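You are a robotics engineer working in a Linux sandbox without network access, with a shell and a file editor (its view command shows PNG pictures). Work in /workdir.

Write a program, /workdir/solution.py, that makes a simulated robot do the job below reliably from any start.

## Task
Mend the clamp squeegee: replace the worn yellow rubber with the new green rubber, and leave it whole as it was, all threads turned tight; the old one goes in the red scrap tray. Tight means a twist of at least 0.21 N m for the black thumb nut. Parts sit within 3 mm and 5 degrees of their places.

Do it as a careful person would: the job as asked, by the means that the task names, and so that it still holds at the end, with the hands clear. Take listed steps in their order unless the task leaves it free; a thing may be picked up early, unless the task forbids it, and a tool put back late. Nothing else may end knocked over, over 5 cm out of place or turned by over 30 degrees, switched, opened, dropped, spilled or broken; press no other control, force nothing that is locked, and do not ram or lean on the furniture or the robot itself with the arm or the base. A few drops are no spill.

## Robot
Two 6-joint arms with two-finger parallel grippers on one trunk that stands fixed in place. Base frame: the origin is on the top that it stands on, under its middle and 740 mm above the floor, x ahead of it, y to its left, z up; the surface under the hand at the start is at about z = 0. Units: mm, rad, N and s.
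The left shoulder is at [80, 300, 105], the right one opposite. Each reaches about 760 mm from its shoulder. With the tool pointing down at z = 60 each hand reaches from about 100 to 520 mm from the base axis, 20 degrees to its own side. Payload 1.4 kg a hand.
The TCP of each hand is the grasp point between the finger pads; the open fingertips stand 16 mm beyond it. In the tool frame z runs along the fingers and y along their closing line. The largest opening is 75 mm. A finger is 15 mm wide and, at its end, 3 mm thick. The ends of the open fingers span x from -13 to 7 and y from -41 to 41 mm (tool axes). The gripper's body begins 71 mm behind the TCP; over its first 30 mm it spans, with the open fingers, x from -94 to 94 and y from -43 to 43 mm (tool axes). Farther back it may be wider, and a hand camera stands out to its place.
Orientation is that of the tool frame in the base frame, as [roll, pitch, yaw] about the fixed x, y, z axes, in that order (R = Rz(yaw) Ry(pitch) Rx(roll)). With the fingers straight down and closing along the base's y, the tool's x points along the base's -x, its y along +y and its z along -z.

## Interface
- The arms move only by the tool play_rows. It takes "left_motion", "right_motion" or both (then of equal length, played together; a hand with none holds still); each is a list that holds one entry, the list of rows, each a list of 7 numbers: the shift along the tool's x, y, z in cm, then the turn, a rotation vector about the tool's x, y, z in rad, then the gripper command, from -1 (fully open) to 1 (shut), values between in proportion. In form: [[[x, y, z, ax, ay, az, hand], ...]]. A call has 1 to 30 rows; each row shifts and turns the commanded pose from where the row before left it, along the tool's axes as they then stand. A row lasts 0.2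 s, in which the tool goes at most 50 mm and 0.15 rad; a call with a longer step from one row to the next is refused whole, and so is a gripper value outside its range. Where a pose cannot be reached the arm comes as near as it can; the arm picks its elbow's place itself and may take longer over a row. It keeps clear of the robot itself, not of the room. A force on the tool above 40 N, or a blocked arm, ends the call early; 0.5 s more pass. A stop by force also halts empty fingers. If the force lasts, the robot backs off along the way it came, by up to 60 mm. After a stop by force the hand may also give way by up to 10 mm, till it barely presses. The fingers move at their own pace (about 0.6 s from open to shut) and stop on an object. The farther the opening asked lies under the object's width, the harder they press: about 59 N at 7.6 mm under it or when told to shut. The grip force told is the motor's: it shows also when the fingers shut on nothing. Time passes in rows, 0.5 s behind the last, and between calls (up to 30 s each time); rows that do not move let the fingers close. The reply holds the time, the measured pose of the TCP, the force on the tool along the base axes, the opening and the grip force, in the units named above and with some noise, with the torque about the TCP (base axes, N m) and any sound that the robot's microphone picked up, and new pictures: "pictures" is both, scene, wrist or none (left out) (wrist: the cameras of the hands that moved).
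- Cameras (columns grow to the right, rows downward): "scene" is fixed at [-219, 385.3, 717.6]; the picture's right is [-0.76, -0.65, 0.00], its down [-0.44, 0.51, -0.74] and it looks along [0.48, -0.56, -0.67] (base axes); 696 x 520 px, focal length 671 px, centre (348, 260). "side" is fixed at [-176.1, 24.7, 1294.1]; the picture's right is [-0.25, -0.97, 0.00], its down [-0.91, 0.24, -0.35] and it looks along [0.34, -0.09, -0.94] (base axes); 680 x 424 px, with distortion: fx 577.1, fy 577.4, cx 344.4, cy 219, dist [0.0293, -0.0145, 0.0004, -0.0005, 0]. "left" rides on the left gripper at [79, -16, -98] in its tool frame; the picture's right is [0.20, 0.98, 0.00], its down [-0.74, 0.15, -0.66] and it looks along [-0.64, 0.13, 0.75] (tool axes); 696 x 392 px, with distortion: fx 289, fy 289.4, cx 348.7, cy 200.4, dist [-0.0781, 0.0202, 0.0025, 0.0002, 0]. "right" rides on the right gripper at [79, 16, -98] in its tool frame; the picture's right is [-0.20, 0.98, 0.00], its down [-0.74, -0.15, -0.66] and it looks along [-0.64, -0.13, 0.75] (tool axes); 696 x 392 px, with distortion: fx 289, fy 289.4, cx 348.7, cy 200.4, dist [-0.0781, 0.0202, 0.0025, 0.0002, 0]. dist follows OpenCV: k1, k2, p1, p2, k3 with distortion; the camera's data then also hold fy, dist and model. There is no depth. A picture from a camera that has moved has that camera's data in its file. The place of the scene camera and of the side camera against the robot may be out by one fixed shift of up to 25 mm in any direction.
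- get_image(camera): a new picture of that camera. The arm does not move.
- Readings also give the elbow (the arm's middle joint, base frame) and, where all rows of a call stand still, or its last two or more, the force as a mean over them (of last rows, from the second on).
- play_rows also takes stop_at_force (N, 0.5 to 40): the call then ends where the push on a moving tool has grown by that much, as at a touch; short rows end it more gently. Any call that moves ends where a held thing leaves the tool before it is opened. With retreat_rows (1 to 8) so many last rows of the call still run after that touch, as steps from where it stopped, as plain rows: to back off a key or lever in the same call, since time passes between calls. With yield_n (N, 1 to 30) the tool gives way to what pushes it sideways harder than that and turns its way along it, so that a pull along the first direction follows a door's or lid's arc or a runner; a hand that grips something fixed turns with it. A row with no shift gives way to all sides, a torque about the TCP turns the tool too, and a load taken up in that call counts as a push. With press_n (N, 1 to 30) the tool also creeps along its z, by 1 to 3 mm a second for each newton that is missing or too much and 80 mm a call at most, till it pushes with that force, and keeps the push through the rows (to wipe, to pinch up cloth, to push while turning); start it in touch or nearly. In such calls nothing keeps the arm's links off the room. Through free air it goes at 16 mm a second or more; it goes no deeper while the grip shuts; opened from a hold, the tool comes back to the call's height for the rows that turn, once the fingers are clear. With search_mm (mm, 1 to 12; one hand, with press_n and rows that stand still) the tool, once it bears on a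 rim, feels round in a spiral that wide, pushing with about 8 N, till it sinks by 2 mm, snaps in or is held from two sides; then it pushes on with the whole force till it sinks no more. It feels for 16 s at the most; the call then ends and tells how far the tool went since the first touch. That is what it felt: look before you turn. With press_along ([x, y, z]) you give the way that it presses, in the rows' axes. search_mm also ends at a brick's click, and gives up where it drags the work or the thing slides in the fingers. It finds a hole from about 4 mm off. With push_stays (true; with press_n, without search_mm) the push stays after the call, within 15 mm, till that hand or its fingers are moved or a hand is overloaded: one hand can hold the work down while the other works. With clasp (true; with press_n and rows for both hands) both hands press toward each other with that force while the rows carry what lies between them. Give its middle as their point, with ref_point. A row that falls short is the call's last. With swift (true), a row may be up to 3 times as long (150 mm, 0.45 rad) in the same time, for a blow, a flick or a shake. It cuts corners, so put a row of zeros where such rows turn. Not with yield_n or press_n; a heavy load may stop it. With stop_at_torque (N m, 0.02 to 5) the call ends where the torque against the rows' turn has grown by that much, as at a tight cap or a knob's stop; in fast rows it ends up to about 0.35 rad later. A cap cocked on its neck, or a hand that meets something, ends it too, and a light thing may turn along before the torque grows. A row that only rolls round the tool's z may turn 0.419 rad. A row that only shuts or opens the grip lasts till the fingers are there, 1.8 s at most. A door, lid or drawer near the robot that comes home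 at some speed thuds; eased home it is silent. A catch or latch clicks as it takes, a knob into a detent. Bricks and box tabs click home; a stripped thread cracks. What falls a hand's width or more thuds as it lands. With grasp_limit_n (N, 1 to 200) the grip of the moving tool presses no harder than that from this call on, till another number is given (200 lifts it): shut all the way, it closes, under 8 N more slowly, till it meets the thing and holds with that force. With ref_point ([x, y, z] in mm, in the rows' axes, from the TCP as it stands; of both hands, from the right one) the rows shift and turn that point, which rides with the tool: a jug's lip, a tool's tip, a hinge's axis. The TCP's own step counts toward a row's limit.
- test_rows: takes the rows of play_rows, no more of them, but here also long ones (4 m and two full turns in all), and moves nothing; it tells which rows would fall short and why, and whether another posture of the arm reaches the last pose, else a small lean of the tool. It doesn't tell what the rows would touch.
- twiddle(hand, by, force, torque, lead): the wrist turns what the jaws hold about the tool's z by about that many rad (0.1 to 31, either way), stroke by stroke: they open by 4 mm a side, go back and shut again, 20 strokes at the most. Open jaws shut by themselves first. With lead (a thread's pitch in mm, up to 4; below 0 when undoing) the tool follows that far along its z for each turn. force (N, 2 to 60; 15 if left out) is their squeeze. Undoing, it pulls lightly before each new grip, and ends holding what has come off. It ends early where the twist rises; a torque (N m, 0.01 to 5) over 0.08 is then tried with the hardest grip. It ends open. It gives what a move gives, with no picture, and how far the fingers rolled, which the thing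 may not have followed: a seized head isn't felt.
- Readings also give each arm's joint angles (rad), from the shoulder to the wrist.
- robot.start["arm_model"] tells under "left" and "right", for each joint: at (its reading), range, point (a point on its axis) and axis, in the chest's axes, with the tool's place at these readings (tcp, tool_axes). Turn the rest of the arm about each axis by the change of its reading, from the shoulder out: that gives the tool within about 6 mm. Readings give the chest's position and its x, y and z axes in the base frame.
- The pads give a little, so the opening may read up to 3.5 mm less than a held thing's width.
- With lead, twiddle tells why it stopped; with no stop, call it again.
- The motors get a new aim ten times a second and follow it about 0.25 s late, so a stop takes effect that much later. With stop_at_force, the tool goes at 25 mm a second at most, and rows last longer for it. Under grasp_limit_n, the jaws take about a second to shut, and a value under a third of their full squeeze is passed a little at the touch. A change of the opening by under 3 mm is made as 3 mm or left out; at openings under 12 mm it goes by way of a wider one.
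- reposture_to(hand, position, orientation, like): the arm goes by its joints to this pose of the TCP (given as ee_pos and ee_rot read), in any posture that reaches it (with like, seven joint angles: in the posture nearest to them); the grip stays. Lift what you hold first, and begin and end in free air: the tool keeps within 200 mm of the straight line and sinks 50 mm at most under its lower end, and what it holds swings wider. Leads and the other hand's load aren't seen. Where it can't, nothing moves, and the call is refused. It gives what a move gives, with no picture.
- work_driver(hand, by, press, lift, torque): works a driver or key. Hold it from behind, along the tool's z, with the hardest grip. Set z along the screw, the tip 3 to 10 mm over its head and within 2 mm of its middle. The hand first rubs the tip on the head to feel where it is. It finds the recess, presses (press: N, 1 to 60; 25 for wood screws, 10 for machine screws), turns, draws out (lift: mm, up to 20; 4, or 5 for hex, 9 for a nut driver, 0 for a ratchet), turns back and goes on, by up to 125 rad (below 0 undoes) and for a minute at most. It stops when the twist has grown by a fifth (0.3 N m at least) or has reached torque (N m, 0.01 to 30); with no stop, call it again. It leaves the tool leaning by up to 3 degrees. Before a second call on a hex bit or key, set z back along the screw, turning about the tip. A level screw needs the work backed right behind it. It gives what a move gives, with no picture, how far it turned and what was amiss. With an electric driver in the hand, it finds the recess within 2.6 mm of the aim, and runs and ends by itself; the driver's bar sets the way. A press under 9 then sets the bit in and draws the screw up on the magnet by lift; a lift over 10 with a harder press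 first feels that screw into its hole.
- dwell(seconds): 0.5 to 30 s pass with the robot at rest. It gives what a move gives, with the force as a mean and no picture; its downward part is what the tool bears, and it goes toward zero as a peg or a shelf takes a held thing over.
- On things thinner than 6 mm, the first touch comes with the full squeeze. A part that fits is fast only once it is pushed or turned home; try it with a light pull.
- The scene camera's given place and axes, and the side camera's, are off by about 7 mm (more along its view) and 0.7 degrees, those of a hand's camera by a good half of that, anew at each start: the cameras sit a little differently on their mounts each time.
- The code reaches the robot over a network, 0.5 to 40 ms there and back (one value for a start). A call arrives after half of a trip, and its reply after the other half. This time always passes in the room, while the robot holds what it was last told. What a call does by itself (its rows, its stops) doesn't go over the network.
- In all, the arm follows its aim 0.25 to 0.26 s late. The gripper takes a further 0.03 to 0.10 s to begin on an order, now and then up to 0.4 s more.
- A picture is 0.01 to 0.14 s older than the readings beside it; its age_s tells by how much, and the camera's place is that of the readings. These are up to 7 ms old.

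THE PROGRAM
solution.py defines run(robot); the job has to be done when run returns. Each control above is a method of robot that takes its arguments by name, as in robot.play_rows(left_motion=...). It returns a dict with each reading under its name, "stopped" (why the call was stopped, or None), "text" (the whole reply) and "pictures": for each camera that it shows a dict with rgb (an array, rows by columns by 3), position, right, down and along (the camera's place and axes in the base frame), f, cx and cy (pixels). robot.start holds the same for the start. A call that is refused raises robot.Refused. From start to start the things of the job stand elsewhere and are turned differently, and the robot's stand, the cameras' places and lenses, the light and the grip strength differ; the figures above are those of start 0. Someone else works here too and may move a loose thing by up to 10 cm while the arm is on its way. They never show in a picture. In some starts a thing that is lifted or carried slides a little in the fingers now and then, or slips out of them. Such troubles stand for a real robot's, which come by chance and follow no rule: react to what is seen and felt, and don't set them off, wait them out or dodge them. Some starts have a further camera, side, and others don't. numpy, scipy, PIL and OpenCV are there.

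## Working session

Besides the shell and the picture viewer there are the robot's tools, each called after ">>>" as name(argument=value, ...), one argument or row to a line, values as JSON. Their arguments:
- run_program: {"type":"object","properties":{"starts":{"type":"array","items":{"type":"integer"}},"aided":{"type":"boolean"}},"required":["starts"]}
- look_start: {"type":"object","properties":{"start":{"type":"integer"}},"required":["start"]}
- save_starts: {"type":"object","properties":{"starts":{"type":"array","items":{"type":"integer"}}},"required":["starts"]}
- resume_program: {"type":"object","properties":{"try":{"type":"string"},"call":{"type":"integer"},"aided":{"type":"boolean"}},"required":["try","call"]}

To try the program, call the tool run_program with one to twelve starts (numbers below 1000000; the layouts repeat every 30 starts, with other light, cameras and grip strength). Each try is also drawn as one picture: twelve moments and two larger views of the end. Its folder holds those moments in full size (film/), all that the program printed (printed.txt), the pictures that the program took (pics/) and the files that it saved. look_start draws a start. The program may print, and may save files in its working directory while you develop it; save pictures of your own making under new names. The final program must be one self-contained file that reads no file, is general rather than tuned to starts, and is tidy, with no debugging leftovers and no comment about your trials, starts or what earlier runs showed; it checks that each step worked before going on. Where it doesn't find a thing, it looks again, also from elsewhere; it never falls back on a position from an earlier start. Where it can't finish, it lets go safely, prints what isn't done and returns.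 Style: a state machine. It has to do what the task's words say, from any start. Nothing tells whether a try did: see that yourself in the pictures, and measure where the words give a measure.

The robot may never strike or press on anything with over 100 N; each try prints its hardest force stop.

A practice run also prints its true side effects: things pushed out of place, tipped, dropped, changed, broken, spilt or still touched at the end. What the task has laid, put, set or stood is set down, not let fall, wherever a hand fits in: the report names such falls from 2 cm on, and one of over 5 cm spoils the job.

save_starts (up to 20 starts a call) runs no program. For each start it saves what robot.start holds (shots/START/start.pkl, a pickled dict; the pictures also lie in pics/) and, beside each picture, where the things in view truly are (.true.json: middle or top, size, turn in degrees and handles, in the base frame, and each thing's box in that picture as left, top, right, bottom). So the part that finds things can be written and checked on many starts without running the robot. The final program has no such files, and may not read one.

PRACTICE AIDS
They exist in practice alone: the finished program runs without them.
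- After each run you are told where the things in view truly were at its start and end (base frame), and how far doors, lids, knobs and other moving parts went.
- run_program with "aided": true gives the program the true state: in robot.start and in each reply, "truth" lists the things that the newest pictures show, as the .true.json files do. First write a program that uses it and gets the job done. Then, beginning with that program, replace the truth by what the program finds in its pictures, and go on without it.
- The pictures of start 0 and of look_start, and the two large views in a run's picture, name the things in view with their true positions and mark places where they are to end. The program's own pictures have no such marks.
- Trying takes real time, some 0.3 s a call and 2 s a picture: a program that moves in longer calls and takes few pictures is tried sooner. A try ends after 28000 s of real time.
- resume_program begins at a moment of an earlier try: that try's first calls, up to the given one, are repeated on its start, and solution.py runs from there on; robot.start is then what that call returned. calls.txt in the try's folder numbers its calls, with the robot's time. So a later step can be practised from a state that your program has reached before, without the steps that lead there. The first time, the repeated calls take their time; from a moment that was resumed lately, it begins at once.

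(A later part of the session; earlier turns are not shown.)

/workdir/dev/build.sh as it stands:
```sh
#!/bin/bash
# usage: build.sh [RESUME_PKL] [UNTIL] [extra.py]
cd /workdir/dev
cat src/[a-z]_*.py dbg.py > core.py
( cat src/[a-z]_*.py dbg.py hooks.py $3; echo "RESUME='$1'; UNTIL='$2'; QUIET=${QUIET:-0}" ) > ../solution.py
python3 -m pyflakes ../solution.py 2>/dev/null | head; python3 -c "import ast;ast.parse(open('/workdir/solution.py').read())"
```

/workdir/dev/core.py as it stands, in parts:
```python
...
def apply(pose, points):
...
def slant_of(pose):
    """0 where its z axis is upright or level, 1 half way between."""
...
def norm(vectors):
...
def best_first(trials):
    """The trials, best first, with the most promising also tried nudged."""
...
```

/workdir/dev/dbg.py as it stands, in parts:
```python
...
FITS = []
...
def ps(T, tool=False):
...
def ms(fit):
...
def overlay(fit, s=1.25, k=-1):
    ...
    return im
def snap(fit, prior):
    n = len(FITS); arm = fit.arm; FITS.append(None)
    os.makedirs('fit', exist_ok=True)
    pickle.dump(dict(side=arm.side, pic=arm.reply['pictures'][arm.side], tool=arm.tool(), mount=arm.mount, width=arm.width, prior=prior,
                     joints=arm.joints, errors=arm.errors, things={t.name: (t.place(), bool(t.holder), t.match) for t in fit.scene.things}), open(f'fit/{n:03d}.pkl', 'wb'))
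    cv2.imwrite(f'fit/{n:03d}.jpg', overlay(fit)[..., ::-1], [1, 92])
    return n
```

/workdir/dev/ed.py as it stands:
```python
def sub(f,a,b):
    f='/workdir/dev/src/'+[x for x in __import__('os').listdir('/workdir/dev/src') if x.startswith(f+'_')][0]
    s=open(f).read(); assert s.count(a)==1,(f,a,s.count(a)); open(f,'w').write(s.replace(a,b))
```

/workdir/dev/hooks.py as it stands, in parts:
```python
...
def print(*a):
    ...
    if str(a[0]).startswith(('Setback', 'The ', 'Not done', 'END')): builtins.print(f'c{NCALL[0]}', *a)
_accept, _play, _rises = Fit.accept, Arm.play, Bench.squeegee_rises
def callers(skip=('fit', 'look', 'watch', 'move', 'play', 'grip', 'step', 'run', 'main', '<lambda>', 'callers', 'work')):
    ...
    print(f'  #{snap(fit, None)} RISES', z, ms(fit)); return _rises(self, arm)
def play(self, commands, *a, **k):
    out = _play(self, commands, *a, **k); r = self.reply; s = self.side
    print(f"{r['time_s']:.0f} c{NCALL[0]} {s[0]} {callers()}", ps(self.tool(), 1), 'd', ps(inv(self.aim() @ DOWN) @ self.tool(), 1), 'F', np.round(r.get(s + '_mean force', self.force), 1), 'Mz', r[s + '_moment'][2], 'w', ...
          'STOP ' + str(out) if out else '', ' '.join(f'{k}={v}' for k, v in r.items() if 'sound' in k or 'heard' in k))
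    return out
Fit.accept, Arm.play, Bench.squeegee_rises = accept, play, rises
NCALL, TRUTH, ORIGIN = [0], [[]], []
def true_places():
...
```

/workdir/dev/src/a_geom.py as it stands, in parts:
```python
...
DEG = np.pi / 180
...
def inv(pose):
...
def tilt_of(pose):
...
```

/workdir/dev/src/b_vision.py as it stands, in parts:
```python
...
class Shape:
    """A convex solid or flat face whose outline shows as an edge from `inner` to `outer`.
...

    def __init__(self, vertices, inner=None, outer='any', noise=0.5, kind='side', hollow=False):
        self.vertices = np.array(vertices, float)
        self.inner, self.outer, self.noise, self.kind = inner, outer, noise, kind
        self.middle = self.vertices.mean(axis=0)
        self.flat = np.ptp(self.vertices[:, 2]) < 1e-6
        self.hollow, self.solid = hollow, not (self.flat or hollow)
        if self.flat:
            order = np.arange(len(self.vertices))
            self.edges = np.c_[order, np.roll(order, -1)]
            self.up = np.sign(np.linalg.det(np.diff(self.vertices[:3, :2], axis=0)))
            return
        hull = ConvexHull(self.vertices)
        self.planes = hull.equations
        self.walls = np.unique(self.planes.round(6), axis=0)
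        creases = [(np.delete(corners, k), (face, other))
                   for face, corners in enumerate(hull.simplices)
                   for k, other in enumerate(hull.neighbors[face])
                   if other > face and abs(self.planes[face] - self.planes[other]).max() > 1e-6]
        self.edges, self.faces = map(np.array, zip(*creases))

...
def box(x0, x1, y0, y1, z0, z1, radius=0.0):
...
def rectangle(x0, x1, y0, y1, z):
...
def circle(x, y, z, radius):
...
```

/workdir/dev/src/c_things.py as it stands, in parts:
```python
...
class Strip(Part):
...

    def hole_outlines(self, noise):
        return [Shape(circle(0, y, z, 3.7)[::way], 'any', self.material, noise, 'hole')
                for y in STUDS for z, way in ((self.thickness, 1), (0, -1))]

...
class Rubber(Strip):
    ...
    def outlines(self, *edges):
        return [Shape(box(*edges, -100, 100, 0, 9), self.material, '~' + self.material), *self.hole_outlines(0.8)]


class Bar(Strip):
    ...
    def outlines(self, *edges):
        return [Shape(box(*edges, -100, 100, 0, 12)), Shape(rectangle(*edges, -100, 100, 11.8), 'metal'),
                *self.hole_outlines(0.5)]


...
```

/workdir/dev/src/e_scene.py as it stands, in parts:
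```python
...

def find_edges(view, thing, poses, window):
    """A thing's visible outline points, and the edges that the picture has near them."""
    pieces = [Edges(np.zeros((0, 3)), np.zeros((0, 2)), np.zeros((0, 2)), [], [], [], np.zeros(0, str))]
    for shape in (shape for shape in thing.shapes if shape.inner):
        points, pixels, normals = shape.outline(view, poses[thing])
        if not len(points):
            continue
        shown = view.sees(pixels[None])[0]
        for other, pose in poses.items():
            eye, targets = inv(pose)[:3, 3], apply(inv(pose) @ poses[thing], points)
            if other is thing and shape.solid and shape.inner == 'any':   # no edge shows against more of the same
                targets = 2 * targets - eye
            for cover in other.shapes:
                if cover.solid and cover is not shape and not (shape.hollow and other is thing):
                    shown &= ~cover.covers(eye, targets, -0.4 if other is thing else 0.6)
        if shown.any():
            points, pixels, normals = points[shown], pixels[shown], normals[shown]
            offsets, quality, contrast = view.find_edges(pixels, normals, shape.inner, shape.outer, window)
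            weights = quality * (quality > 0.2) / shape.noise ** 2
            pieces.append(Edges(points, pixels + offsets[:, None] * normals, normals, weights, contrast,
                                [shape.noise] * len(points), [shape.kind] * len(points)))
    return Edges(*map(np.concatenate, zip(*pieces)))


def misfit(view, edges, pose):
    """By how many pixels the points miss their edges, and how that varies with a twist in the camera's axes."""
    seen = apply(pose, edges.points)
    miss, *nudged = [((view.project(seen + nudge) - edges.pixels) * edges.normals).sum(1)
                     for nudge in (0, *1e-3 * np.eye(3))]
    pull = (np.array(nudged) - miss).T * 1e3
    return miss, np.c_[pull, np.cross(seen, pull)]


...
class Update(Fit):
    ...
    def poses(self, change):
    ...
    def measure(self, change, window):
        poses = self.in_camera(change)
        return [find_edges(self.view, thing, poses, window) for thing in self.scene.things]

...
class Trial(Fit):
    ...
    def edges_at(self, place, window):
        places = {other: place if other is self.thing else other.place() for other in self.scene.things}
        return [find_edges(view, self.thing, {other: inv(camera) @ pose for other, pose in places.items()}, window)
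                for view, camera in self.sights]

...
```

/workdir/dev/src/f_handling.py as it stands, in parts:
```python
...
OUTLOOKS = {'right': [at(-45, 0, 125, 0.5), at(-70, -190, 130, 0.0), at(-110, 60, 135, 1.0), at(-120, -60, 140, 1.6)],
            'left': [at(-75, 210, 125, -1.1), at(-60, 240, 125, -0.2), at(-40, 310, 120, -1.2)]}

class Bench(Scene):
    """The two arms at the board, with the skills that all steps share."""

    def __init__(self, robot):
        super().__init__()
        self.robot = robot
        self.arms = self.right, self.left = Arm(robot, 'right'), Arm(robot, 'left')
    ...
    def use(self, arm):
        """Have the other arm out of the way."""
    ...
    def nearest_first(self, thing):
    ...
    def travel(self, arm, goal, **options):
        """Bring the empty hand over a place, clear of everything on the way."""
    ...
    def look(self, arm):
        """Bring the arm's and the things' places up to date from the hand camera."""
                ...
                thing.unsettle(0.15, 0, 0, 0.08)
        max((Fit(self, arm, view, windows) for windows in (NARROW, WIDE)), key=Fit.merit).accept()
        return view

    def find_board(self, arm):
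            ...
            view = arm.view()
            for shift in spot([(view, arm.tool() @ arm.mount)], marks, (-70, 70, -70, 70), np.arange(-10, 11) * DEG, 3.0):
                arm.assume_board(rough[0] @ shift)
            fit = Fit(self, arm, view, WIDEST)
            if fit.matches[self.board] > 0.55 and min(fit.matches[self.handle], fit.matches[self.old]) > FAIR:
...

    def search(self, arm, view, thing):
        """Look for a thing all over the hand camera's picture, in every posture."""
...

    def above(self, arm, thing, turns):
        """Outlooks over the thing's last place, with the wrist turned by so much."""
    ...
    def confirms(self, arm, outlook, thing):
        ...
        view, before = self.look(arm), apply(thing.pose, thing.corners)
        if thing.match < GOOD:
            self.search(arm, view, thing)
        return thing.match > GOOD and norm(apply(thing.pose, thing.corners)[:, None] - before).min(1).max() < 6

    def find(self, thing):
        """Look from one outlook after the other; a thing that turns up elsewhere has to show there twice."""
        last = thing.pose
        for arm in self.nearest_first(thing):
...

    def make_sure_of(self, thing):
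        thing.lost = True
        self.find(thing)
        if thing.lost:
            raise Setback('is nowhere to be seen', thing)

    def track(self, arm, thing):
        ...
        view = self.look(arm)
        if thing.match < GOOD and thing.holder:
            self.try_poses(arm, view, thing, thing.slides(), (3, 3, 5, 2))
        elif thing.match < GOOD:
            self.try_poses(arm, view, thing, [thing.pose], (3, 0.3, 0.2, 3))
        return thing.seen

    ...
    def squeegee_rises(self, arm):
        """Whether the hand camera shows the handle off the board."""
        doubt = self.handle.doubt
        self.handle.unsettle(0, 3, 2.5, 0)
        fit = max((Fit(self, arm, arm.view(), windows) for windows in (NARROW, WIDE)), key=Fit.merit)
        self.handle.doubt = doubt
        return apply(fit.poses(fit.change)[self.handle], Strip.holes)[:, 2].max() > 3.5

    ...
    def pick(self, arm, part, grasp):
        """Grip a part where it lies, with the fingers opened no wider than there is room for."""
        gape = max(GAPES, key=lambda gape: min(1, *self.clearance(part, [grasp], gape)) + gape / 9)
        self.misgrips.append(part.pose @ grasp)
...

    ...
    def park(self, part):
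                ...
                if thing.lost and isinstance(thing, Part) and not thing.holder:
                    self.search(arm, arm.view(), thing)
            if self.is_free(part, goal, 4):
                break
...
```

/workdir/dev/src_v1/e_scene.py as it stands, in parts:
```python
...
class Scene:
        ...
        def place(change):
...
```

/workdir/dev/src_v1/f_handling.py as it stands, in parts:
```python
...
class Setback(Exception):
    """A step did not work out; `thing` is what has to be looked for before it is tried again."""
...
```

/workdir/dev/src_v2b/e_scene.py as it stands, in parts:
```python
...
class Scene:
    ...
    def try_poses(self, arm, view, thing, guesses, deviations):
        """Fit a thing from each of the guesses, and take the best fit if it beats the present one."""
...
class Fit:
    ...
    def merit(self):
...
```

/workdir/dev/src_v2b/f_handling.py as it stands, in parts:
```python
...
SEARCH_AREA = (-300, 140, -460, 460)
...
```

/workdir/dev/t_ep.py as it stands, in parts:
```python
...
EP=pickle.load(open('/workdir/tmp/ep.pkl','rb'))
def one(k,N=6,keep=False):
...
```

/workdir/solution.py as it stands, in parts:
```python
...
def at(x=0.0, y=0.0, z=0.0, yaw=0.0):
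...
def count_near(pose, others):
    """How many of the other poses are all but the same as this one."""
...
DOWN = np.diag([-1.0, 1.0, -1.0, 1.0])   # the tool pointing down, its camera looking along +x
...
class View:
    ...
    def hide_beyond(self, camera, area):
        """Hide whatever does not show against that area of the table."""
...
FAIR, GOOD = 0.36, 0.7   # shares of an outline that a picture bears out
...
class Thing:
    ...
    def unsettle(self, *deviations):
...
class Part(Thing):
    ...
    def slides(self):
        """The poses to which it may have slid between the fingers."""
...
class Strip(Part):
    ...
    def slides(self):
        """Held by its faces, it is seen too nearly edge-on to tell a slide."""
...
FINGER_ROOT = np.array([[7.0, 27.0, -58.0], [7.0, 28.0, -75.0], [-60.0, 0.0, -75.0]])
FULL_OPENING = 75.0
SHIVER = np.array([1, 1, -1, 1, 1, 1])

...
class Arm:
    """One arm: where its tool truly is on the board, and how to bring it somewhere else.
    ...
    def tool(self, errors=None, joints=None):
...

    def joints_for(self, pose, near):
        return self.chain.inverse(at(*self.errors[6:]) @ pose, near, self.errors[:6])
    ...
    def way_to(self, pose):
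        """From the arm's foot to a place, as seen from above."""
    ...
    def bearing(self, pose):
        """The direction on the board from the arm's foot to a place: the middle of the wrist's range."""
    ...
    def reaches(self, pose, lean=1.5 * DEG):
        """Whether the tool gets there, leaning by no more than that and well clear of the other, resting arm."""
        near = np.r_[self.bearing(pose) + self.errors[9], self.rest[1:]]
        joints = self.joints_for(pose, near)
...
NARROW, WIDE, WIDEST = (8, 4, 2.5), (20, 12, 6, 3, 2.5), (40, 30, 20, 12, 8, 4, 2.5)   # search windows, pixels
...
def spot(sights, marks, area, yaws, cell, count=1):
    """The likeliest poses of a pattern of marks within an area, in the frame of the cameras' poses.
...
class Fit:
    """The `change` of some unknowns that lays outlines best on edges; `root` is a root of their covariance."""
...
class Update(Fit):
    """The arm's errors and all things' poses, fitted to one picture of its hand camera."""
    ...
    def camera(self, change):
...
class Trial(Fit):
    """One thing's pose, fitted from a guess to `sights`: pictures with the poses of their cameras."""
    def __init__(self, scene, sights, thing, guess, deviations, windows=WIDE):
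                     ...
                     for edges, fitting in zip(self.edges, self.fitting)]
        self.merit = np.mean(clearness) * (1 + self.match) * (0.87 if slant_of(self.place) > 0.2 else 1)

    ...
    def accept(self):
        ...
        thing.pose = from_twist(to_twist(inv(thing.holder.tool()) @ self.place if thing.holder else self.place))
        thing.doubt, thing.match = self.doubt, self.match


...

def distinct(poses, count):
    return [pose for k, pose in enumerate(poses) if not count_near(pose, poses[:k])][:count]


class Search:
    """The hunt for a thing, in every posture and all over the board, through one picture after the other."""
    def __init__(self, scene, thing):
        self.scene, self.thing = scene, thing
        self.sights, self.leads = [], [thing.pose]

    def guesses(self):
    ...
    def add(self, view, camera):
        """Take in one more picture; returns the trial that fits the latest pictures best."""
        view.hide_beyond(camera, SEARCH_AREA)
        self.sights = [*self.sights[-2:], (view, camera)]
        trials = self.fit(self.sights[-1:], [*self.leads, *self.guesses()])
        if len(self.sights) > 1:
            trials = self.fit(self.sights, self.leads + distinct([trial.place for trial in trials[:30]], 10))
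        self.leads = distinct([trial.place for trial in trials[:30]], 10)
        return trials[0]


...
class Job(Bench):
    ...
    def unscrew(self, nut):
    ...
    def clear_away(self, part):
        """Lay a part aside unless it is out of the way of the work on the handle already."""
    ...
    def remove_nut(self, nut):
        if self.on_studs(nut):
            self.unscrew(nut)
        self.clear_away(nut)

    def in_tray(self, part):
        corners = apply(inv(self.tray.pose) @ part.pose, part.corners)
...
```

View /workdir/tmp/m.png

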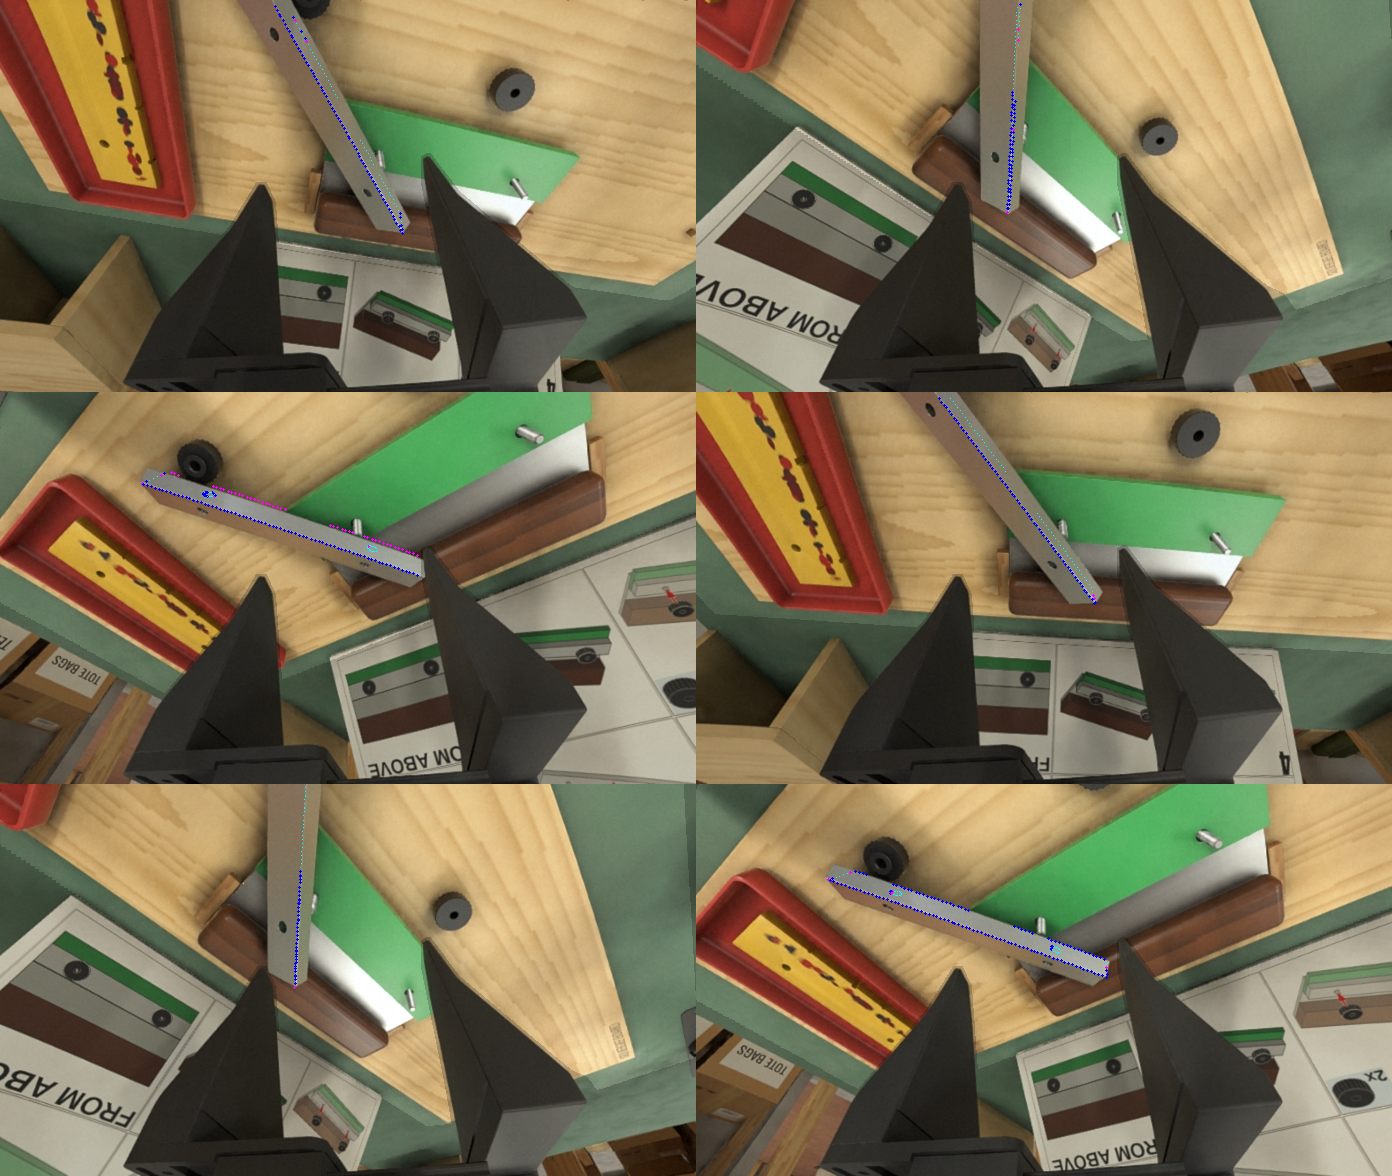

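```bash
cd /workdir/dev && cat > /tmp/e6.py <<'EOF'
from ed import sub
import textwrap
s = open('src/e_scene.py').read()
a, b = s.index('def find_edges(view'), s.index('def misfit(')
body = textwrap.indent(s[a:b].rstrip().replace('def find_edges(view', 'def find_edges(self, view'), '    ')
s = s[:a].rstrip() + '\n\n' + body + '\n\n\n' + s[b:]
open('src/e_scene.py', 'w').write(s)
sub('e', '''        for shape in (shape for shape in thing.shapes if shape.inner):
''', '''        tilt = tilt_of(inv(poses[self.board]) @ poses[thing])
        for shape in (shape for shape in thing.shapes if shape.inner and tilt >= shape.least_tilt):
''')
sub('e', "[find_edges(self.view, thing", "[self.scene.find_edges(self.view, thing")
sub('e', '''        places = {other: place if other is self.thing else other.place() for other in self.scene.things}
        return [find_edges(view, self.thing, {other: inv(camera) @ pose for other, pose in places.items()}, window)
''', '''        scene, thing = self.scene, self.thing
        places = {other: place if other is thing else other.place() for other in scene.things}
        return [scene.find_edges(view, thing, {other: inv(camera) @ pose for other, pose in places.items()}, window)
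''')
sub('b', "kind='side', hollow=False):", "kind='side', hollow=False, least_tilt=0.0):")
sub('b', "self.inner, self.outer, self.noise, self.kind = inner, outer, noise, kind", "self.inner, self.outer, self.noise, self.kind, self.least_tilt = inner, outer, noise, kind, least_tilt")
sub('c', '''        return [Shape(box(*edges, -100, 100, 0, 12)), Shape(rectangle(*edges, -100, 100, 11.8), 'metal'),
                *self.hole_outlines(0.5)]''', '''        """While it lies flat, its flanks only mirror what it lies on."""
        return [Shape(box(*edges, -100, 100, 0, 12), 'metal', least_tilt=20 * DEG),
                Shape(rectangle(*edges, -100, 100, 11.8), 'metal'), *self.hole_outlines('greyish', 0.5)]''')
sub('c', '''    def hole_outlines(self, noise):
        return [Shape(circle(0, y, z, 3.7)[::way], 'any', self.material, noise, 'hole')''', '''    def hole_outlines(self, material, noise):
        return [Shape(circle(0, y, z, 3.7)[::way], 'any', material, noise, 'hole')''')
sub('c', '''        return [Shape(box(*edges, -100, 100, 0, 9), self.material, '~' + self.material), *self.hole_outlines(0.8)]''',
 '''        colour = self.material
        return [Shape(box(*edges, -100, 100, 0, 9), colour, '~' + colour), *self.hole_outlines(colour, 0.8)]''')
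EOF
PYTHONPATH=. python3 /tmp/e6.py; ./build.sh; export OMP_NUM_THREADS=1 OPENBLAS_NUM_THREADS=1; python3 t_ep.py 95 96 97 98 99; python3 t_ep.py show 95:3 98:3
```

```text
95 bar 0.82 1 -1° | 0.82 1 0° | 0.68 1 -0°
96 bar 0.70 16 50° | 0.35 110 -33° | 0.40 7 34° | 0.56 5 25° | 0.54 12 22° | 0.54 7 24°
97 bar 0.44 21 52° | 0.51 120 -7° | 0.65 122 -9° | 0.55 5 21°
98 bar 0.70 24 52° | 0.20 104 -31° | 0.35 6 23° | 0.50 6 22° | 0.54 2 -0° | 0.41 19 18°
99 bar 0.91 1 -2° | 0.89 1 -1° | 0.73 1 0° | 0.71 1 0° | 0.68 1 0° | 0.65 3 2°
5 of 5 time 12.1
95 bar:0.68 [0.82 0.84 0.39] m4.55 (-29.2 -99.5 33.2 | 9.6 35.6 -45.7) [-27.0, -102.0, 38.0, -49.0, 37.0]
98 bar:0.35 [0.28 0.15 0.62] m3.13 (-30.9 -96.0 28.2 | 13.6 57.1 -40.8) [-27.0, -102.0, 37.0, -49.0, 36.0]
```

View /workdir/tmp/m.png

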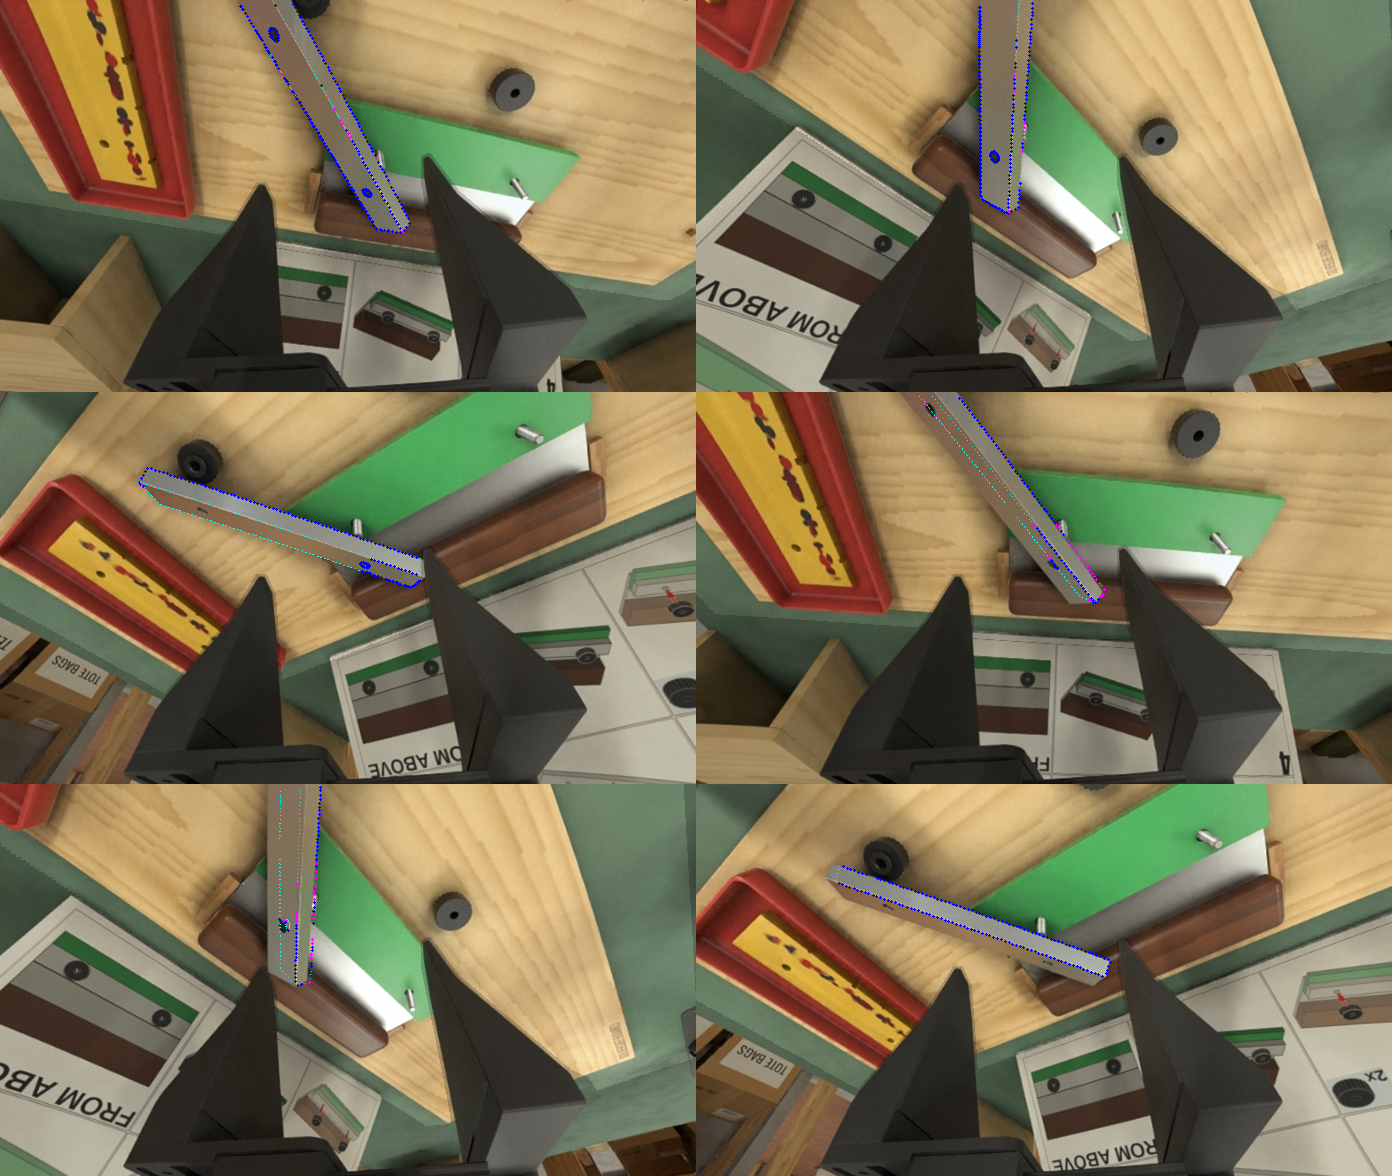

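```bash
cd /workdir/dev && sed -i "s/0, 12), 'metal', least_tilt/0, 12), 'any', least_tilt/" src/c_things.py; ./build.sh; export OMP_NUM_THREADS=1 OPENBLAS_NUM_THREADS=1; python3 t_ep.py bar
```

```text
52 bar 0.92 2 12° | 0.96 1 2°
81 bar 0.95 8 -5° | 0.87 1 -0° | 0.91 1 0°
92 bar 0.90 5 -2° | 0.95 1 -1°
96 bar 0.70 15 53° | 0.74 163 12° | 0.74 163 11° | 0.55 6 21° | 0.53 20 20° | 0.70 1 0°
97 bar 0.70 21 54° | 0.73 11 41° | 0.70 1 0° | 0.55 5 21°
98 bar 0.36 44 54° | 0.68 31 45° | 0.56 30 45° | 0.34 15 44° | 0.33 14 45° | 0.48 13 21°
6 of 30 time 5.3
```

```bash
cd /workdir/dev && cat > t_merit.py <<'EOF'
from t_ep import *
import core
def collect(k):
    e=EP[k]; T=[x for x in e['T'] if x][0]; sets=[]
    def bf(trials):
        r=best_first(trials); rows=[]
        for b in r:
            t=b.thing; tilt=tilt_of(b.place)/DEG; dt=tilt-T[4]
            if isinstance(t,Strip): dt=min(tilt,180-tilt)-min(T[4],180-T[4])
            rows.append(dict(d=norm((b.place@t.middle)[:3,3]-T[:3]),a=dt,m=b.matches,c=[x.contrast@f for x,f in zip(b.edges,b.fitting)],n=[len(f) for f in b.fitting],f=[f.sum() for f in b.fitting],s=slant_of(b.place),strain=b.strain,
               room=b.scene.room(t,apply(b.place,np.linspace(t.corners,t.corners*[1,-1,1],15).reshape(-1,3))),z=apply(b.place,t.corners)[:,2].min()))
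        sets.append((k,e['thing'],rows)); return r
    core.best_first=bf; one(k,5); return sets
ks=[7,11,26,27,28,29,36,37,39,40,51,52,59,76,77,81,84,89,91,92,93,95,96,97,98,99,5,31,3,71,25,48,60,72]
pickle.dump(sum(Pool(2).map(collect,ks,1),[]),open('/workdir/tmp/merit.pkl','wb'))
EOF
export OMP_NUM_THREADS=1 OPENBLAS_NUM_THREADS=1; time python3 t_merit.py
```

```text
Still running in the background as job /tmp/bash_jobs.1000/43195ee235a5 (pid 7101).
```

```bash
cd /workdir/dev && cat > /tmp/m.py <<'EOF'
import pickle,numpy as np,itertools
S=pickle.load(open('/workdir/tmp/merit.pkl','rb'))
ok=lambda r: r['d']<4.5 and abs(r['a'])<10
S=[s for s in S if any(map(ok,s[2]))]
print(len(S))
good=[max((r for r in s[2] if ok(r)),key=lambda r:sum(r['c'])) for s in S]
print('room of good',np.percentile([r['room'] for r in good],[0,5,25,50,75,95,100]))
res=[]
for p,E,q,sl,rm in itertools.product((0.5,1,2,3),(24,60,150,1000),(0,0.5,1),(1,0.87),(0,1)):
    def f(r):
        c,n,ff=map(np.array,(r['c'],r['n'],r['f']))
        return np.mean(c**q*ff**(1-q)/(n+E))*(np.mean(r['m'] or [0])+0.1)**p*(sl if r['s']>.2 else 1)*(0.6 if rm and abs(r['room'])>4 else 1)
    bad=[(s[0],len(s[2][0]['n'])) for s in S if not ok(max(s[2],key=f))]
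    res.append((len(bad)+sum(b[1]>1 for b in bad),p,E,q,sl,rm,[b[0] for b in bad if b[1]>1]))
res.sort()
for r in res[:14]+[r for r in res if r[5]==0][:8]+[r for r in res if r[1:6]==(0.5,24,1,.87,0)]: print(r)
EOF
python3 /tmp/m.py
```

```text
130
room of good [-4.2314062  -1.32009763  0.08956957  0.6067732   1.77756518 22.97230391
 53.65022745]
(19, 1, 1000, 0.5, 0.87, 0, [40, 51, 77, 77])
(19, 2, 150, 0.5, 0.87, 0, [40, 51, 77, 77])
(19, 2, 1000, 0, 0.87, 0, [40, 51, 77, 77])
(20, 0.5, 60, 0.5, 0.87, 0, [40, 51, 77, 77])
(20, 0.5, 150, 0.5, 0.87, 0, [40, 51, 77, 77])
(20, 1, 150, 0.5, 0.87, 0, [40, 51, 77, 77])
(20, 1, 150, 1, 0.87, 1, [40, 51, 77, 77])
(20, 1, 1000, 0, 0.87, 0, [40, 51, 77, 77])
(20, 1, 1000, 0.5, 0.87, 1, [40, 51, 77, 77])
(20, 1, 1000, 1, 0.87, 0, [40, 51, 77, 77])
(20, 1, 1000, 1, 0.87, 1, [40, 51, 77, 77])
(20, 2, 24, 0.5, 0.87, 0, [40, 51, 77, 77])
(20, 2, 24, 1, 0.87, 0, [40, 51, 77, 77])
(20, 2, 60, 0, 0.87, 0, [40, 51, 77, 77])
(19, 1, 1000, 0.5, 0.87, 0, [40, 51, 77, 77])
(19, 2, 150, 0.5, 0.87, 0, [40, 51, 77, 77])
(19, 2, 1000, 0, 0.87, 0, [40, 51, 77, 77])
(20, 0.5, 60, 0.5, 0.87, 0, [40, 51, 77, 77])
(20, 0.5, 150, 0.5, 0.87, 0, [40, 51, 77, 77])
(20, 1, 150, 0.5, 0.87, 0, [40, 51, 77, 77])
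(20, 1, 1000, 0, 0.87, 0, [40, 51, 77, 77])
(20, 1, 1000, 1, 0.87, 0, [40, 51, 77, 77])
(21, 0.5, 24, 1, 0.87, 0, [40, 51, 77, 96])
```

```bash
cd /workdir/dev && cat > /tmp/e7.py <<'EOF'
from ed import sub
sub('e', "np.mean(clearness) * (1 + self.match) *", "np.mean(clearness) * (self.match + 0.1) ** 2 *")
sub('e', '''        thing.doubt, thing.match = self.doubt, self.match
''', '''        thing.doubt, thing.match, thing.lost = self.doubt, self.match, False
''')
sub('e', '''        self.sights, self.leads = [], [thing.pose]
''', '''        self.sights, self.leads, self.best = [], [thing.pose], None
''')
sub('e', '''        """Take in one more picture; returns the trial that fits the latest pictures best."""
        view.hide_beyond(camera, SEARCH_AREA)
        self.sights = [*self.sights[-2:], (view, camera)]
        trials = self.fit(self.sights[-1:], [*self.leads, *self.guesses()])
        if len(self.sights) > 1:
            trials = self.fit(self.sights, self.leads + distinct([trial.place for trial in trials[:30]], 10))
        self.leads = distinct([trial.place for trial in trials[:30]], 10)
        return trials[0]
''', '''        """Take in one more picture; returns the trial that fits the last three best."""
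        view.hide_beyond(camera, SEARCH_AREA)
        self.sights.append((view, camera))
        trials = self.fit(self.sights[-1:], [*self.leads, *self.guesses()])
        if len(self.sights) > 1:
            trials = self.fit(self.sights[-3:], self.leads + leading_places(trials))
        self.leads, self.best = leading_places(trials), trials[0]
        return self.best

    def is_over(self):
        """Two pictures have to agree; the longer it takes, the poorer a match will do."""
        return len(self.best.matches) > 1 and self.best.match > max(0.55, 0.78 - 0.02 * len(self.sights))
''')
sub('e', '''def distinct(poses, count):
    return [pose for k, pose in enumerate(poses) if not count_near(pose, poses[:k])][:count]
''', '''def leading_places(trials):
    places = [trial.place for trial in trials[:30]]
    return [place for k, place in enumerate(places) if not count_near(place, places[:k])][:10]
''')
sub('f', '''        max((Fit(self, arm, view, windows) for windows in (NARROW, WIDE)), key=Fit.merit).accept()
''', '''        Update.best(self, arm, view).accept()
''')
sub('f', "fit = Fit(self, arm, view, WIDEST)", "fit = Update(self, arm, view, WIDEST)")
sub('f', "spot([(view, arm.tool() @ arm.mount)]", "spot([(view, arm.camera())]")
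sub('d', '''    def joints_for(self''', '''    def camera(self):
        return self.tool() @ self.mount

    def joints_for(self''')
s = open('src/f_handling.py').read()
a, b = s.index('    def search(self'), s.index('    def make_sure_of')
s = s[:a] + '''    def outlooks(self, search):
        """Arms and places to look from, the nearest first, with closer looks at whatever turns up."""
        last = search.thing.pose
        for arm in self.nearest_first(search.thing):
            for outlook in sorted(above(arm, last, [0]) + OUTLOOKS[arm.side], key=lambda pose: norm((pose - last)[:3, 3])):
                yield arm, outlook
                if search.best.match > 0.55:
                    yield from product([arm], above(arm, search.best.place, (0.7, -0.7)))

    def find(self, thing):
        search = Search(self, thing)
        for arm, outlook in self.outlooks(search):
            self.use(arm)
            self.travel(arm, outlook @ DOWN, opening=FULL_OPENING, look=True)
            view = self.look(arm)
            if thing.match > GOOD:
                return
            search.add(view, arm.camera())
            if search.is_over():
                return search.best.accept()
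        thing.lost = True

''' + s[b:]
open('src/f_handling.py', 'w').write(s)
sub('f', '''        thing.lost = True
        self.find(thing)
        if thing.lost:''', '''        self.find(thing)
        if thing.lost:''')
sub('f', '''class Bench(Scene):''', '''def above(arm, place, turns):
    """Outlooks over a place, with the wrist turned by so much."""
    x, y, _ = place[:3, 3]
    outlooks = [at(np.clip(x, -110, -20), y, 125, arm.bearing(place) + turn) for turn in turns]
    return [outlook for outlook in outlooks if arm.reaches(outlook @ DOWN, 8 * DEG)]


class Bench(Scene):''')
sub('f', '''        if thing.match < GOOD and thing.holder:
            self.try_poses(arm, view, thing, thing.slides(), (3, 3, 5, 2))
        elif thing.match < GOOD:
            self.try_poses(arm, view, thing, [thing.pose], (3, 0.3, 0.2, 3))
''', '''        if thing.match < GOOD:
            guesses = arm.tool() @ thing.slides() if thing.holder else [thing.pose]
            leeway = (3, 3, 5, 2) if thing.holder else (3, 0.3, 0.2, 3)
            best = best_first(Trial(self, [(view, arm.camera())], thing, guess, leeway) for guess in guesses)[0]
            if best.match > max(0.6, thing.match + 0.1):
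                best.accept()
''')
sub('f', '''        """Whether the hand camera shows the handle off the board."""
        doubt = self.handle.doubt
        self.handle.unsettle(0, 3, 2.5, 0)
        fit = max((Fit(self, arm, arm.view(), windows) for windows in (NARROW, WIDE)), key=Fit.merit)
''', '''        """Whether the arm bears more than a part weighs, and its camera shows the handle off the board."""
        if arm.force[2] > -3:
            return False
        doubt = self.handle.doubt
        self.handle.unsettle(0, 3, 2.5, 0)
        fit = Update.best(self, arm, arm.view())
''')
sub('f', '''                    self.search(arm, arm.view(), thing)
''', '''                    trial = Search(self, thing).add(arm.view(), arm.camera())
                    if trial.match > GOOD:
                        trial.accept()
''')
sub('f', '''        gape = max(GAPES, key''', '''        if part.lost:
            raise Setback('is nowhere to be seen', part)
        gape = max(GAPES, key''')
sub('g', '''            self.unscrew(nut)
        self.clear_away(nut)
''', '''            self.unscrew(nut)
        if nut.holder or not nut.lost:   # one that has fallen out of sight may show once the bar is off
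            self.clear_away(nut)
''')
sub('d', '''        """Whether the tool gets there, leaning by no more than that and well clear of the other, resting arm."""
''', '''        """Whether the tool gets there, leaning by no more than that.

        It has to stay clear of the arm's own foot, of the other arm and of the leaflet that leans behind the board.
        """
        if norm(self.way_to(pose)) < 140 or (apply(pose, HAND_BODY) @ [1, 0, -0.85]).max() > 135:
            return False
''')
sub('d', '''FULL_OPENING = 75.0
''', '''HAND_BODY = box(-94, 94, -43, 43, -150, -71)
FULL_OPENING = 75.0
''')
h = open('hooks.py').read()
a, b = h.index('_accept, _play'), h.index('def play(')
h = h[:a] + '''_accept, _play, _rises, _taccept, _add = Update.accept, Arm.play, Bench.squeegee_rises, Trial.accept, Search.add
LAST = [None]
def callers(skip=('fit', 'look', 'watch', 'move', 'play', 'play2', 'grip', 'step', 'run', 'main', '<lambda>', 'callers', 'work')):
    return '/'.join([f.name for f in traceback.extract_stack() if f.filename.endswith('solution.py') and f.name not in skip][-2:])
def accept(self):
    arm = LAST[0] = self.arm
    prior = dict(errors=arm.errors, doubt=arm.doubt, sighted_at=arm.sighted_at, things={t.name: (t.pose, t.doubt) for t in self.scene.things})
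    image = overlay(self); _accept(self); n = snap(self, arm, prior, image)
    print(f'  #{n}', ps(arm.tool(), 1), ms(self), 's%.0f' % self.strain,
          ('load' + ps(arm.load.place()) + ' in' + ps(arm.load.grasp @ arm.load.pose) + ' H' + ps(self.scene.handle.pose)) if arm.load else '')
    if ORIGIN: print('     T', true_places())
def taccept(self):
    _taccept(self); print(f'  #{snap(self, LAST[0], None, overlay(self))} try', ms(self), ps(self.place))
def add(self, view, camera):
    b = _add(self, view, camera); print('  try lead', ms(b), ps(b.place)); return b
def rises(self, arm):
    out = _rises(self, arm)
    if arm.force[2] <= -3: print('  RISES', [out])
    return out
Update.accept, Trial.accept, Search.add = accept, taccept, add
''' + h[b:].replace('Fit.accept, Arm.play, Bench.squeegee_rises = accept, play, rises', 'Arm.play, Bench.squeegee_rises = play, rises')
open('hooks.py', 'w').write(h)
d = open('dbg.py').read().replace('def snap(fit, prior):\n    n = len(FITS); arm = fit.arm;', 'def snap(fit, arm, prior, image):\n    n = len(FITS);').replace("overlay(fit)[..., ::-1]", "image[..., ::-1]")
open('dbg.py', 'w').write(d)
EOF
PYTHONPATH=. python3 /tmp/e7.py; ./build.sh "" "" x3.py; grep -n "Fit(" src/*.py hooks.py
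cd /workdir; echo; dev/brief.sh 023_start39 166 176 worn old | sed 's#/play2##' | cut -c1-200;  dev/brief.sh 023_start34 282 290 new new | sed 's#/play2##' | cut -c1-200; dev/brief.sh 023_start39 303 368 blac n1 | sed 's#/play2##; s/(-1 -61 51 y-87 t0)//' | cut -c1-200
```

```text
c166 r travel (-23 -164 82 | -0 -0 -0) w43.6 #47 old:0.79 T(-11 -0 22 y0 t0)
===== SCRAP_OLD call 166
c167 r travel (-19 -273 123 | -0 -0 -20) w74.5 #48 
c168 r travel (-10 -1 81 | -0 -0 90) w64.4 #49 old:0.56
c169 r align (-11 -5 57 | 0 0 90) w64.4 #50 old:0.56
c170 r align (-10 -5 33 | 0 -0 90) w64.4 #51 old:0.23
Setback (lay the worn rubber in the scrap tray): the worn rubber is not where it was
===== RECOVER call 170
c171 r open_and_rise (-10 -4 80 | 0 -0 90) w64.4
===== SCRAP_OLD call 171
c172 r travel (-19 -1 125 | -0 0 29) w74.5 #52 old:0.69
c173 r travel (-20 1 124 | -0 -0 70) w74.5 #53 old:0.80
c174 r travel (-22 -270 123 | 0 0 -21) w74.5 #54 
c175 r travel (-7 12 80 | -0 -0 89) w64.4 #55 old:0.55
c176 r align (-10 8 54 | 0 0 90) w64.4

c282 r align (-9 -5 66 | 0 0 90) w48.5 #145 new:0.92 load(-0 0 50 | -0 0 0) T(-11 1 54 y0 t1)
c283 r align (-10 -5 67 | 0 0 90) w48.5 #146 new:0.92 load(-0 0 51 | -0 0 0) T(-11 1 55 y1 t1)
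c284 r align (-9 -5 67 | -0 -0 90) w48.5 #147 new:0.90 load(0 0 51 | 0 -0 0) T(-10 1 55 y0 t0)
c285 r thread_strip (-8 -5 56 | -0 -0 90) w48.5 #148 new:0.90 load(0 0 40 | 0 -0 0) T(-10 1 44 y0 t0)
c286 r fit_strip (-9 -5 44 | -0 0 90) w48.5 #149 new:0.92 load(0 -1 28 | -6 -1 1) T(-10 0 33 y1 t7)
c287 r fit_strip (-9 -6 43 | -0 -6 89) w48.5 #150 new:0.92 load(1 -1 28 | -6 -1 0) T(-9 0 33 y0 t6)
c288 r lift (-8 -7 79 | 0 -5 89) w48.5 #151 new:0.84 load(1 -1 63 | -6 0 0) T(-9 0 68 y0 t7) R[-0.08 -0.37]
Setback (put the new rubber on the studs): the new rubber does not reach its seat
===== RECOVER call 288
c289 r carry (-109 138 44 | 0 -12 89) w48.5 #153 new:0.95 load(-98 142 28 | -0 -0 -0) T(-108 144 32 y-1 t1)
c290 r set_down (-110 137 32 | 0 -12 89) w48.5

c303 r travel (-19 49 126 | -0 -0 38) w75.1 #158 n1:0.31! T(-56 43 17 y-48 t180)  |  #159 try n1:0.96 (-55.6 42.5 8.9 | 0.0 -0.0 -1.3)
c304 r travel (-55 42 124 | 0 -0 81) w75.1 #160 n1:0.85
c305 r travel (-58 41 80 | -0 -0 -0) w43.0 #161 n1:0.78
c306 r align (-59 43 48 | 0 0 -1) w43.0 #162 n1:0.66
c307 r align (-60 42 26 | 0 0 -1) w43.0 #163 n1:0.51
c308 r pick (-60 43 26 | 0 -0 -1) w26.3 #164 n1:0.50 load(-55 42 8 | -0 0 -2) T(-56 42 17 y-48 t180) 
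c309 r lift (-58 42 52 | 0 0 -1) w26.3 #165 n1:0.46 load(-54 43 34 | -0 0 -1) T(-55 43 43 y-48 t180)  |  #166 try n1:0.74 (-57.9 43.8 35.3 | 0.2 11.0 -1.8)
c310 r carry (-0 55 72 | -0 -11 37) w26.3 #167 n1:0.67 load(1 57 54 | 0 0 37) T(2 59 64 y-8 t169) 
c311 r start_nut (0 54 69 | -0 -11 132) w26.3
c312 r align (1 54 65 | -0 -11 132) w26.3 #168 n1:0.54 load(-0 57 48 | 0 0 131) T(-2 59 57 y87 t169) 
c313 r align (0 54 68 | -0 -11 132) w26.3 #169 n1:0.54 load(-1 57 52 | 0 0 132) T(-4 59 61 y87 t168) 
c314 r align (0 54 67 | -0 -11 132) w26.3 #170 n1:0.58 load(-1 57 50 | 0 0 131) T(-3 59 59 y87 t168) 
c315 r align (2 55 65 | -1 -12 132) w26.3 #171 n1:0.54 load(0 59 49 | 0 0 132) T(-2 60 58 y87 t168) 
c316 r align (2 55 67 | -1 -12 132) w26.3 #172 n1:0.54 load(-0 58 50 | -0 -0 132) T(-2 60 59 y87 t168) 
c317 r start_nut (2 55 62 | -1 -12 132) w26.3
c318 r turn_nut (-5 60 62 | -1 -12 -56) w26.3 #173 n1:0.75 load(-3 58 46 | -0 0 -56) T(-3 56 55 y258 t168) 
c319 r comes_off (-3 63 71 | -1 -12 -56) w26.3
c320 r comes_off (-2 63 74 | -1 -12 -56) w26.3 R[-0.37 -0.98]
Setback (start the left nut): the left nut is askew in the fingers
===== RECOVER call 320
c322 r carry (-70 10 47 | -0 -12 83) w26.3 #175 n1:0.65 load(-69 13 30 | 0 -0 82) T(-69 15 40 y38 t167) 
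c323 r set_down (-69 12 31 | 0 -12 83) w26.3
c324 r set_down (-70 12 27 | 0 -12 83) w26.3 #176 n1:0.71 load(-70 16 10 | 1 0 83) T(-70 18 20 y38 t167) 
c325 r release (-68 13 25 | 0 -12 83) w42.1
c326 r travel (-69 13 80 | 0 -0 83) w42.1 #177 n1:0.43 T(-70 20 17 y37 t180) 
c327 r travel (-68 16 123 | -0 0 39) w75.1 #178 n1:0.93
===== START_LEFT_NUT call 327
c328 r travel (-72 19 79 | 0 -0 38) w43.0 #179 n1:0.76
c329 r align (-72 15 49 | 0 0 38) w43.0 #180 n1:0.59
c330 r align (-71 17 27 | -0 0 38) w43.0 #181 n1:0.51
c331 r pick (-70 16 27 | -0 0 38) w27.0 #182 n1:0.47 load(-68 18 8 | 0 -0 83) T(-69 19 17 y37 t180) 
c332 r lift (-70 17 36 | 0 -0 38) w27.0 #183 n1:0.44 load(-67 19 17 | 0 -0 83) T(-68 20 26 y37 t180) 
c333 r carry (-3 56 73 | -0 -0 38) w27.0 #184 n1:0.54 load(-1 59 55 | 0 0 82) T(-3 60 64 y37 t180)  |  #185 try n1:0.65 (-4.8 57.3 55.8 | 8.5 8.6 82.8)
Setback (start the left nut): the left nut is askew in the fingers
===== RECOVER call 333
c334 r carry (-70 12 48 | 0 -12 83) w27.0 #186 n1:0.52 load(-69 13 30 | 0 -0 127) T(-70 17 39 y82 t168) 
c335 r set_down (-71 11 32 | -0 -12 83) w27.0
c336 r set_down (-71 12 28 | -0 -12 83) w27.0 #187 n1:0.54 load(-69 14 10 | 0 -0 127) T(-70 18 20 y82 t168) 
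c337 r release (-69 12 26 | -0 -12 83) w43.0
c338 r travel (-70 11 80 | 0 0 83) w43.0 #188 n1:0.42 T(-71 19 17 y86 t180) 
c339 r travel (-67 16 124 | -0 0 39) w75.1 #189 n1:0.96
===== START_LEFT_NUT call 339
c340 r travel (-73 13 77 | -0 0 34) w43.0 #190 n1:0.76
c341 r align (-72 15 51 | 0 -0 35) w43.0 #191 n1:0.64
c342 r align (-72 16 28 | 0 -0 34) w43.0 #192 n1:0.51
c343 r pick (-72 15 28 | 0 -0 34) w26.6 #193 n1:0.46 load(-70 17 9 | -0 0 127) |  #194 try n1:0.62 (-73.2 15.6 9.0 | 11.8 -0.7 127.7)
c344 r lift (-73 15 37 | 0 -0 34) w26.6 #195 n1:0.57 load(-73 15 18 | 11 -0 127) T(-71 19 26 y86 t180) 
c345 r carry (-1 54 73 | -0 -12 37) w26.6 #196 n1:0.54 load(0 56 54 | -0 -0 130) T(1 59 63 y88 t168) 
Setback (start the left nut): the left nut is askew in the fingers
===== RECOVER call 345
c346 r carry (-72 13 50 | -0 -11 83) w26.6 #197 n1:0.57 load(-70 14 31 | 0 -0 176) T(-71 18 41 y134 t169) 
c347 r set_down (-71 11 33 | 0 -11 84) w26.6
c348 r set_down (-71 11 29 | 0 -12 84) w26.6 #198 n1:0.57 load(-71 15 10 | 0 -0 177) T(-73 19 19 y135 t169)  |  #199 try n1:0.72 (-69.3 14.1 13.6 | 18.8 -0.3 177.0)
c349 r set_down (-71 12 29 | 0 -12 83) w26.6 #200 n1:0.66 load(-69 14 13 | 18 -0 176) T(-72 19 19 y134 t168)  |  #201 try n1:0.80 (-70.6 13.9 13.5 | 19.5 -1.0 176.8)
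c350 r open_and_rise (-71 12 29 | 0 -12 83) w26.6
c351 r open_and_rise (-71 12 29 | 0 -12 83) w42.7
c352 r open_and_rise (-71 11 79 | 1 -13 83) w42.7
===== START_LEFT_NUT call 352
c353 r travel (-70 15 126 | -0 0 40) w74.5 #202 n1:0.83 T(-72 21 17 y134 t180) 
c354 r travel (-72 12 80 | -0 -0 83) w42.7 #203 n1:0.62
c355 r align (-71 12 54 | 0 0 83) w42.7 #204 n1:0.52
c356 r align (-72 12 31 | 0 0 83) w42.7 #205 n1:0.52 |  #206 try n1:0.62 (-72.6 10.2 13.8 | 19.2 -1.1 176.6)
c357 r align (-72 9 31 | -0 0 83) w42.7 #207 n1:0.62
c358 r pick (-72 10 31 | -0 -0 83) w26.5 #208 n1:0.57 load(-73 10 13 | 19 -0 176) T(-73 22 17 y134 t180) 
c359 r lift (-73 9 37 | -0 -0 82) w26.5 #209 n1:0.58 load(-73 10 19 | 18 -0 176) T(-73 21 23 y134 t180) 
c360 r carry (-97 -20 72 | -0 -19 93) w26.5 #210 n1:0.58 load(-99 -15 56 | -0 0 -172) T(-100 -6 62 y144 t161) 
c361 r set_down (-100 -20 31 | 0 -18 93) w26.5
c362 r set_down (-99 -20 31 | 0 -18 93) w26.5 #211 n1:0.62 load(-100 -15 14 | -0 -0 -173) T(-101 -6 21 y143 t161) 
c363 r set_down (-99 -20 31 | -0 -19 93) w26.5 #212 n1:0.57 load(-99 -14 14 | -0 0 -173)
Setback (start the left nut): the left nut does not come to rest
===== RECOVER call 363
c364 r carry (-101 39 66 | -0 -18 92) w26.3 #213 n1:0.58 load(-103 44 48 | -0 -0 -173) T(-104 54 54 y143 t163) 
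c365 r set_down (-100 38 31 | 0 -17 92) w26.3
c366 r set_down (-100 38 31 | 0 -18 91) w26.3 #214 n1:0.58 load(-101 45 15 | -0 -0 -174) T(-102 54 20 y142 t163) 
c367 r set_down (-100 39 31 | -0 -18 91) w26.3 #215 n1:0.58 load(-101 45 15 | -1 -0 -174) T(-101 54 20 y142 t163) 
c368 r open_and_rise (-100 39 32 | -0 -19 91) w26.3
```

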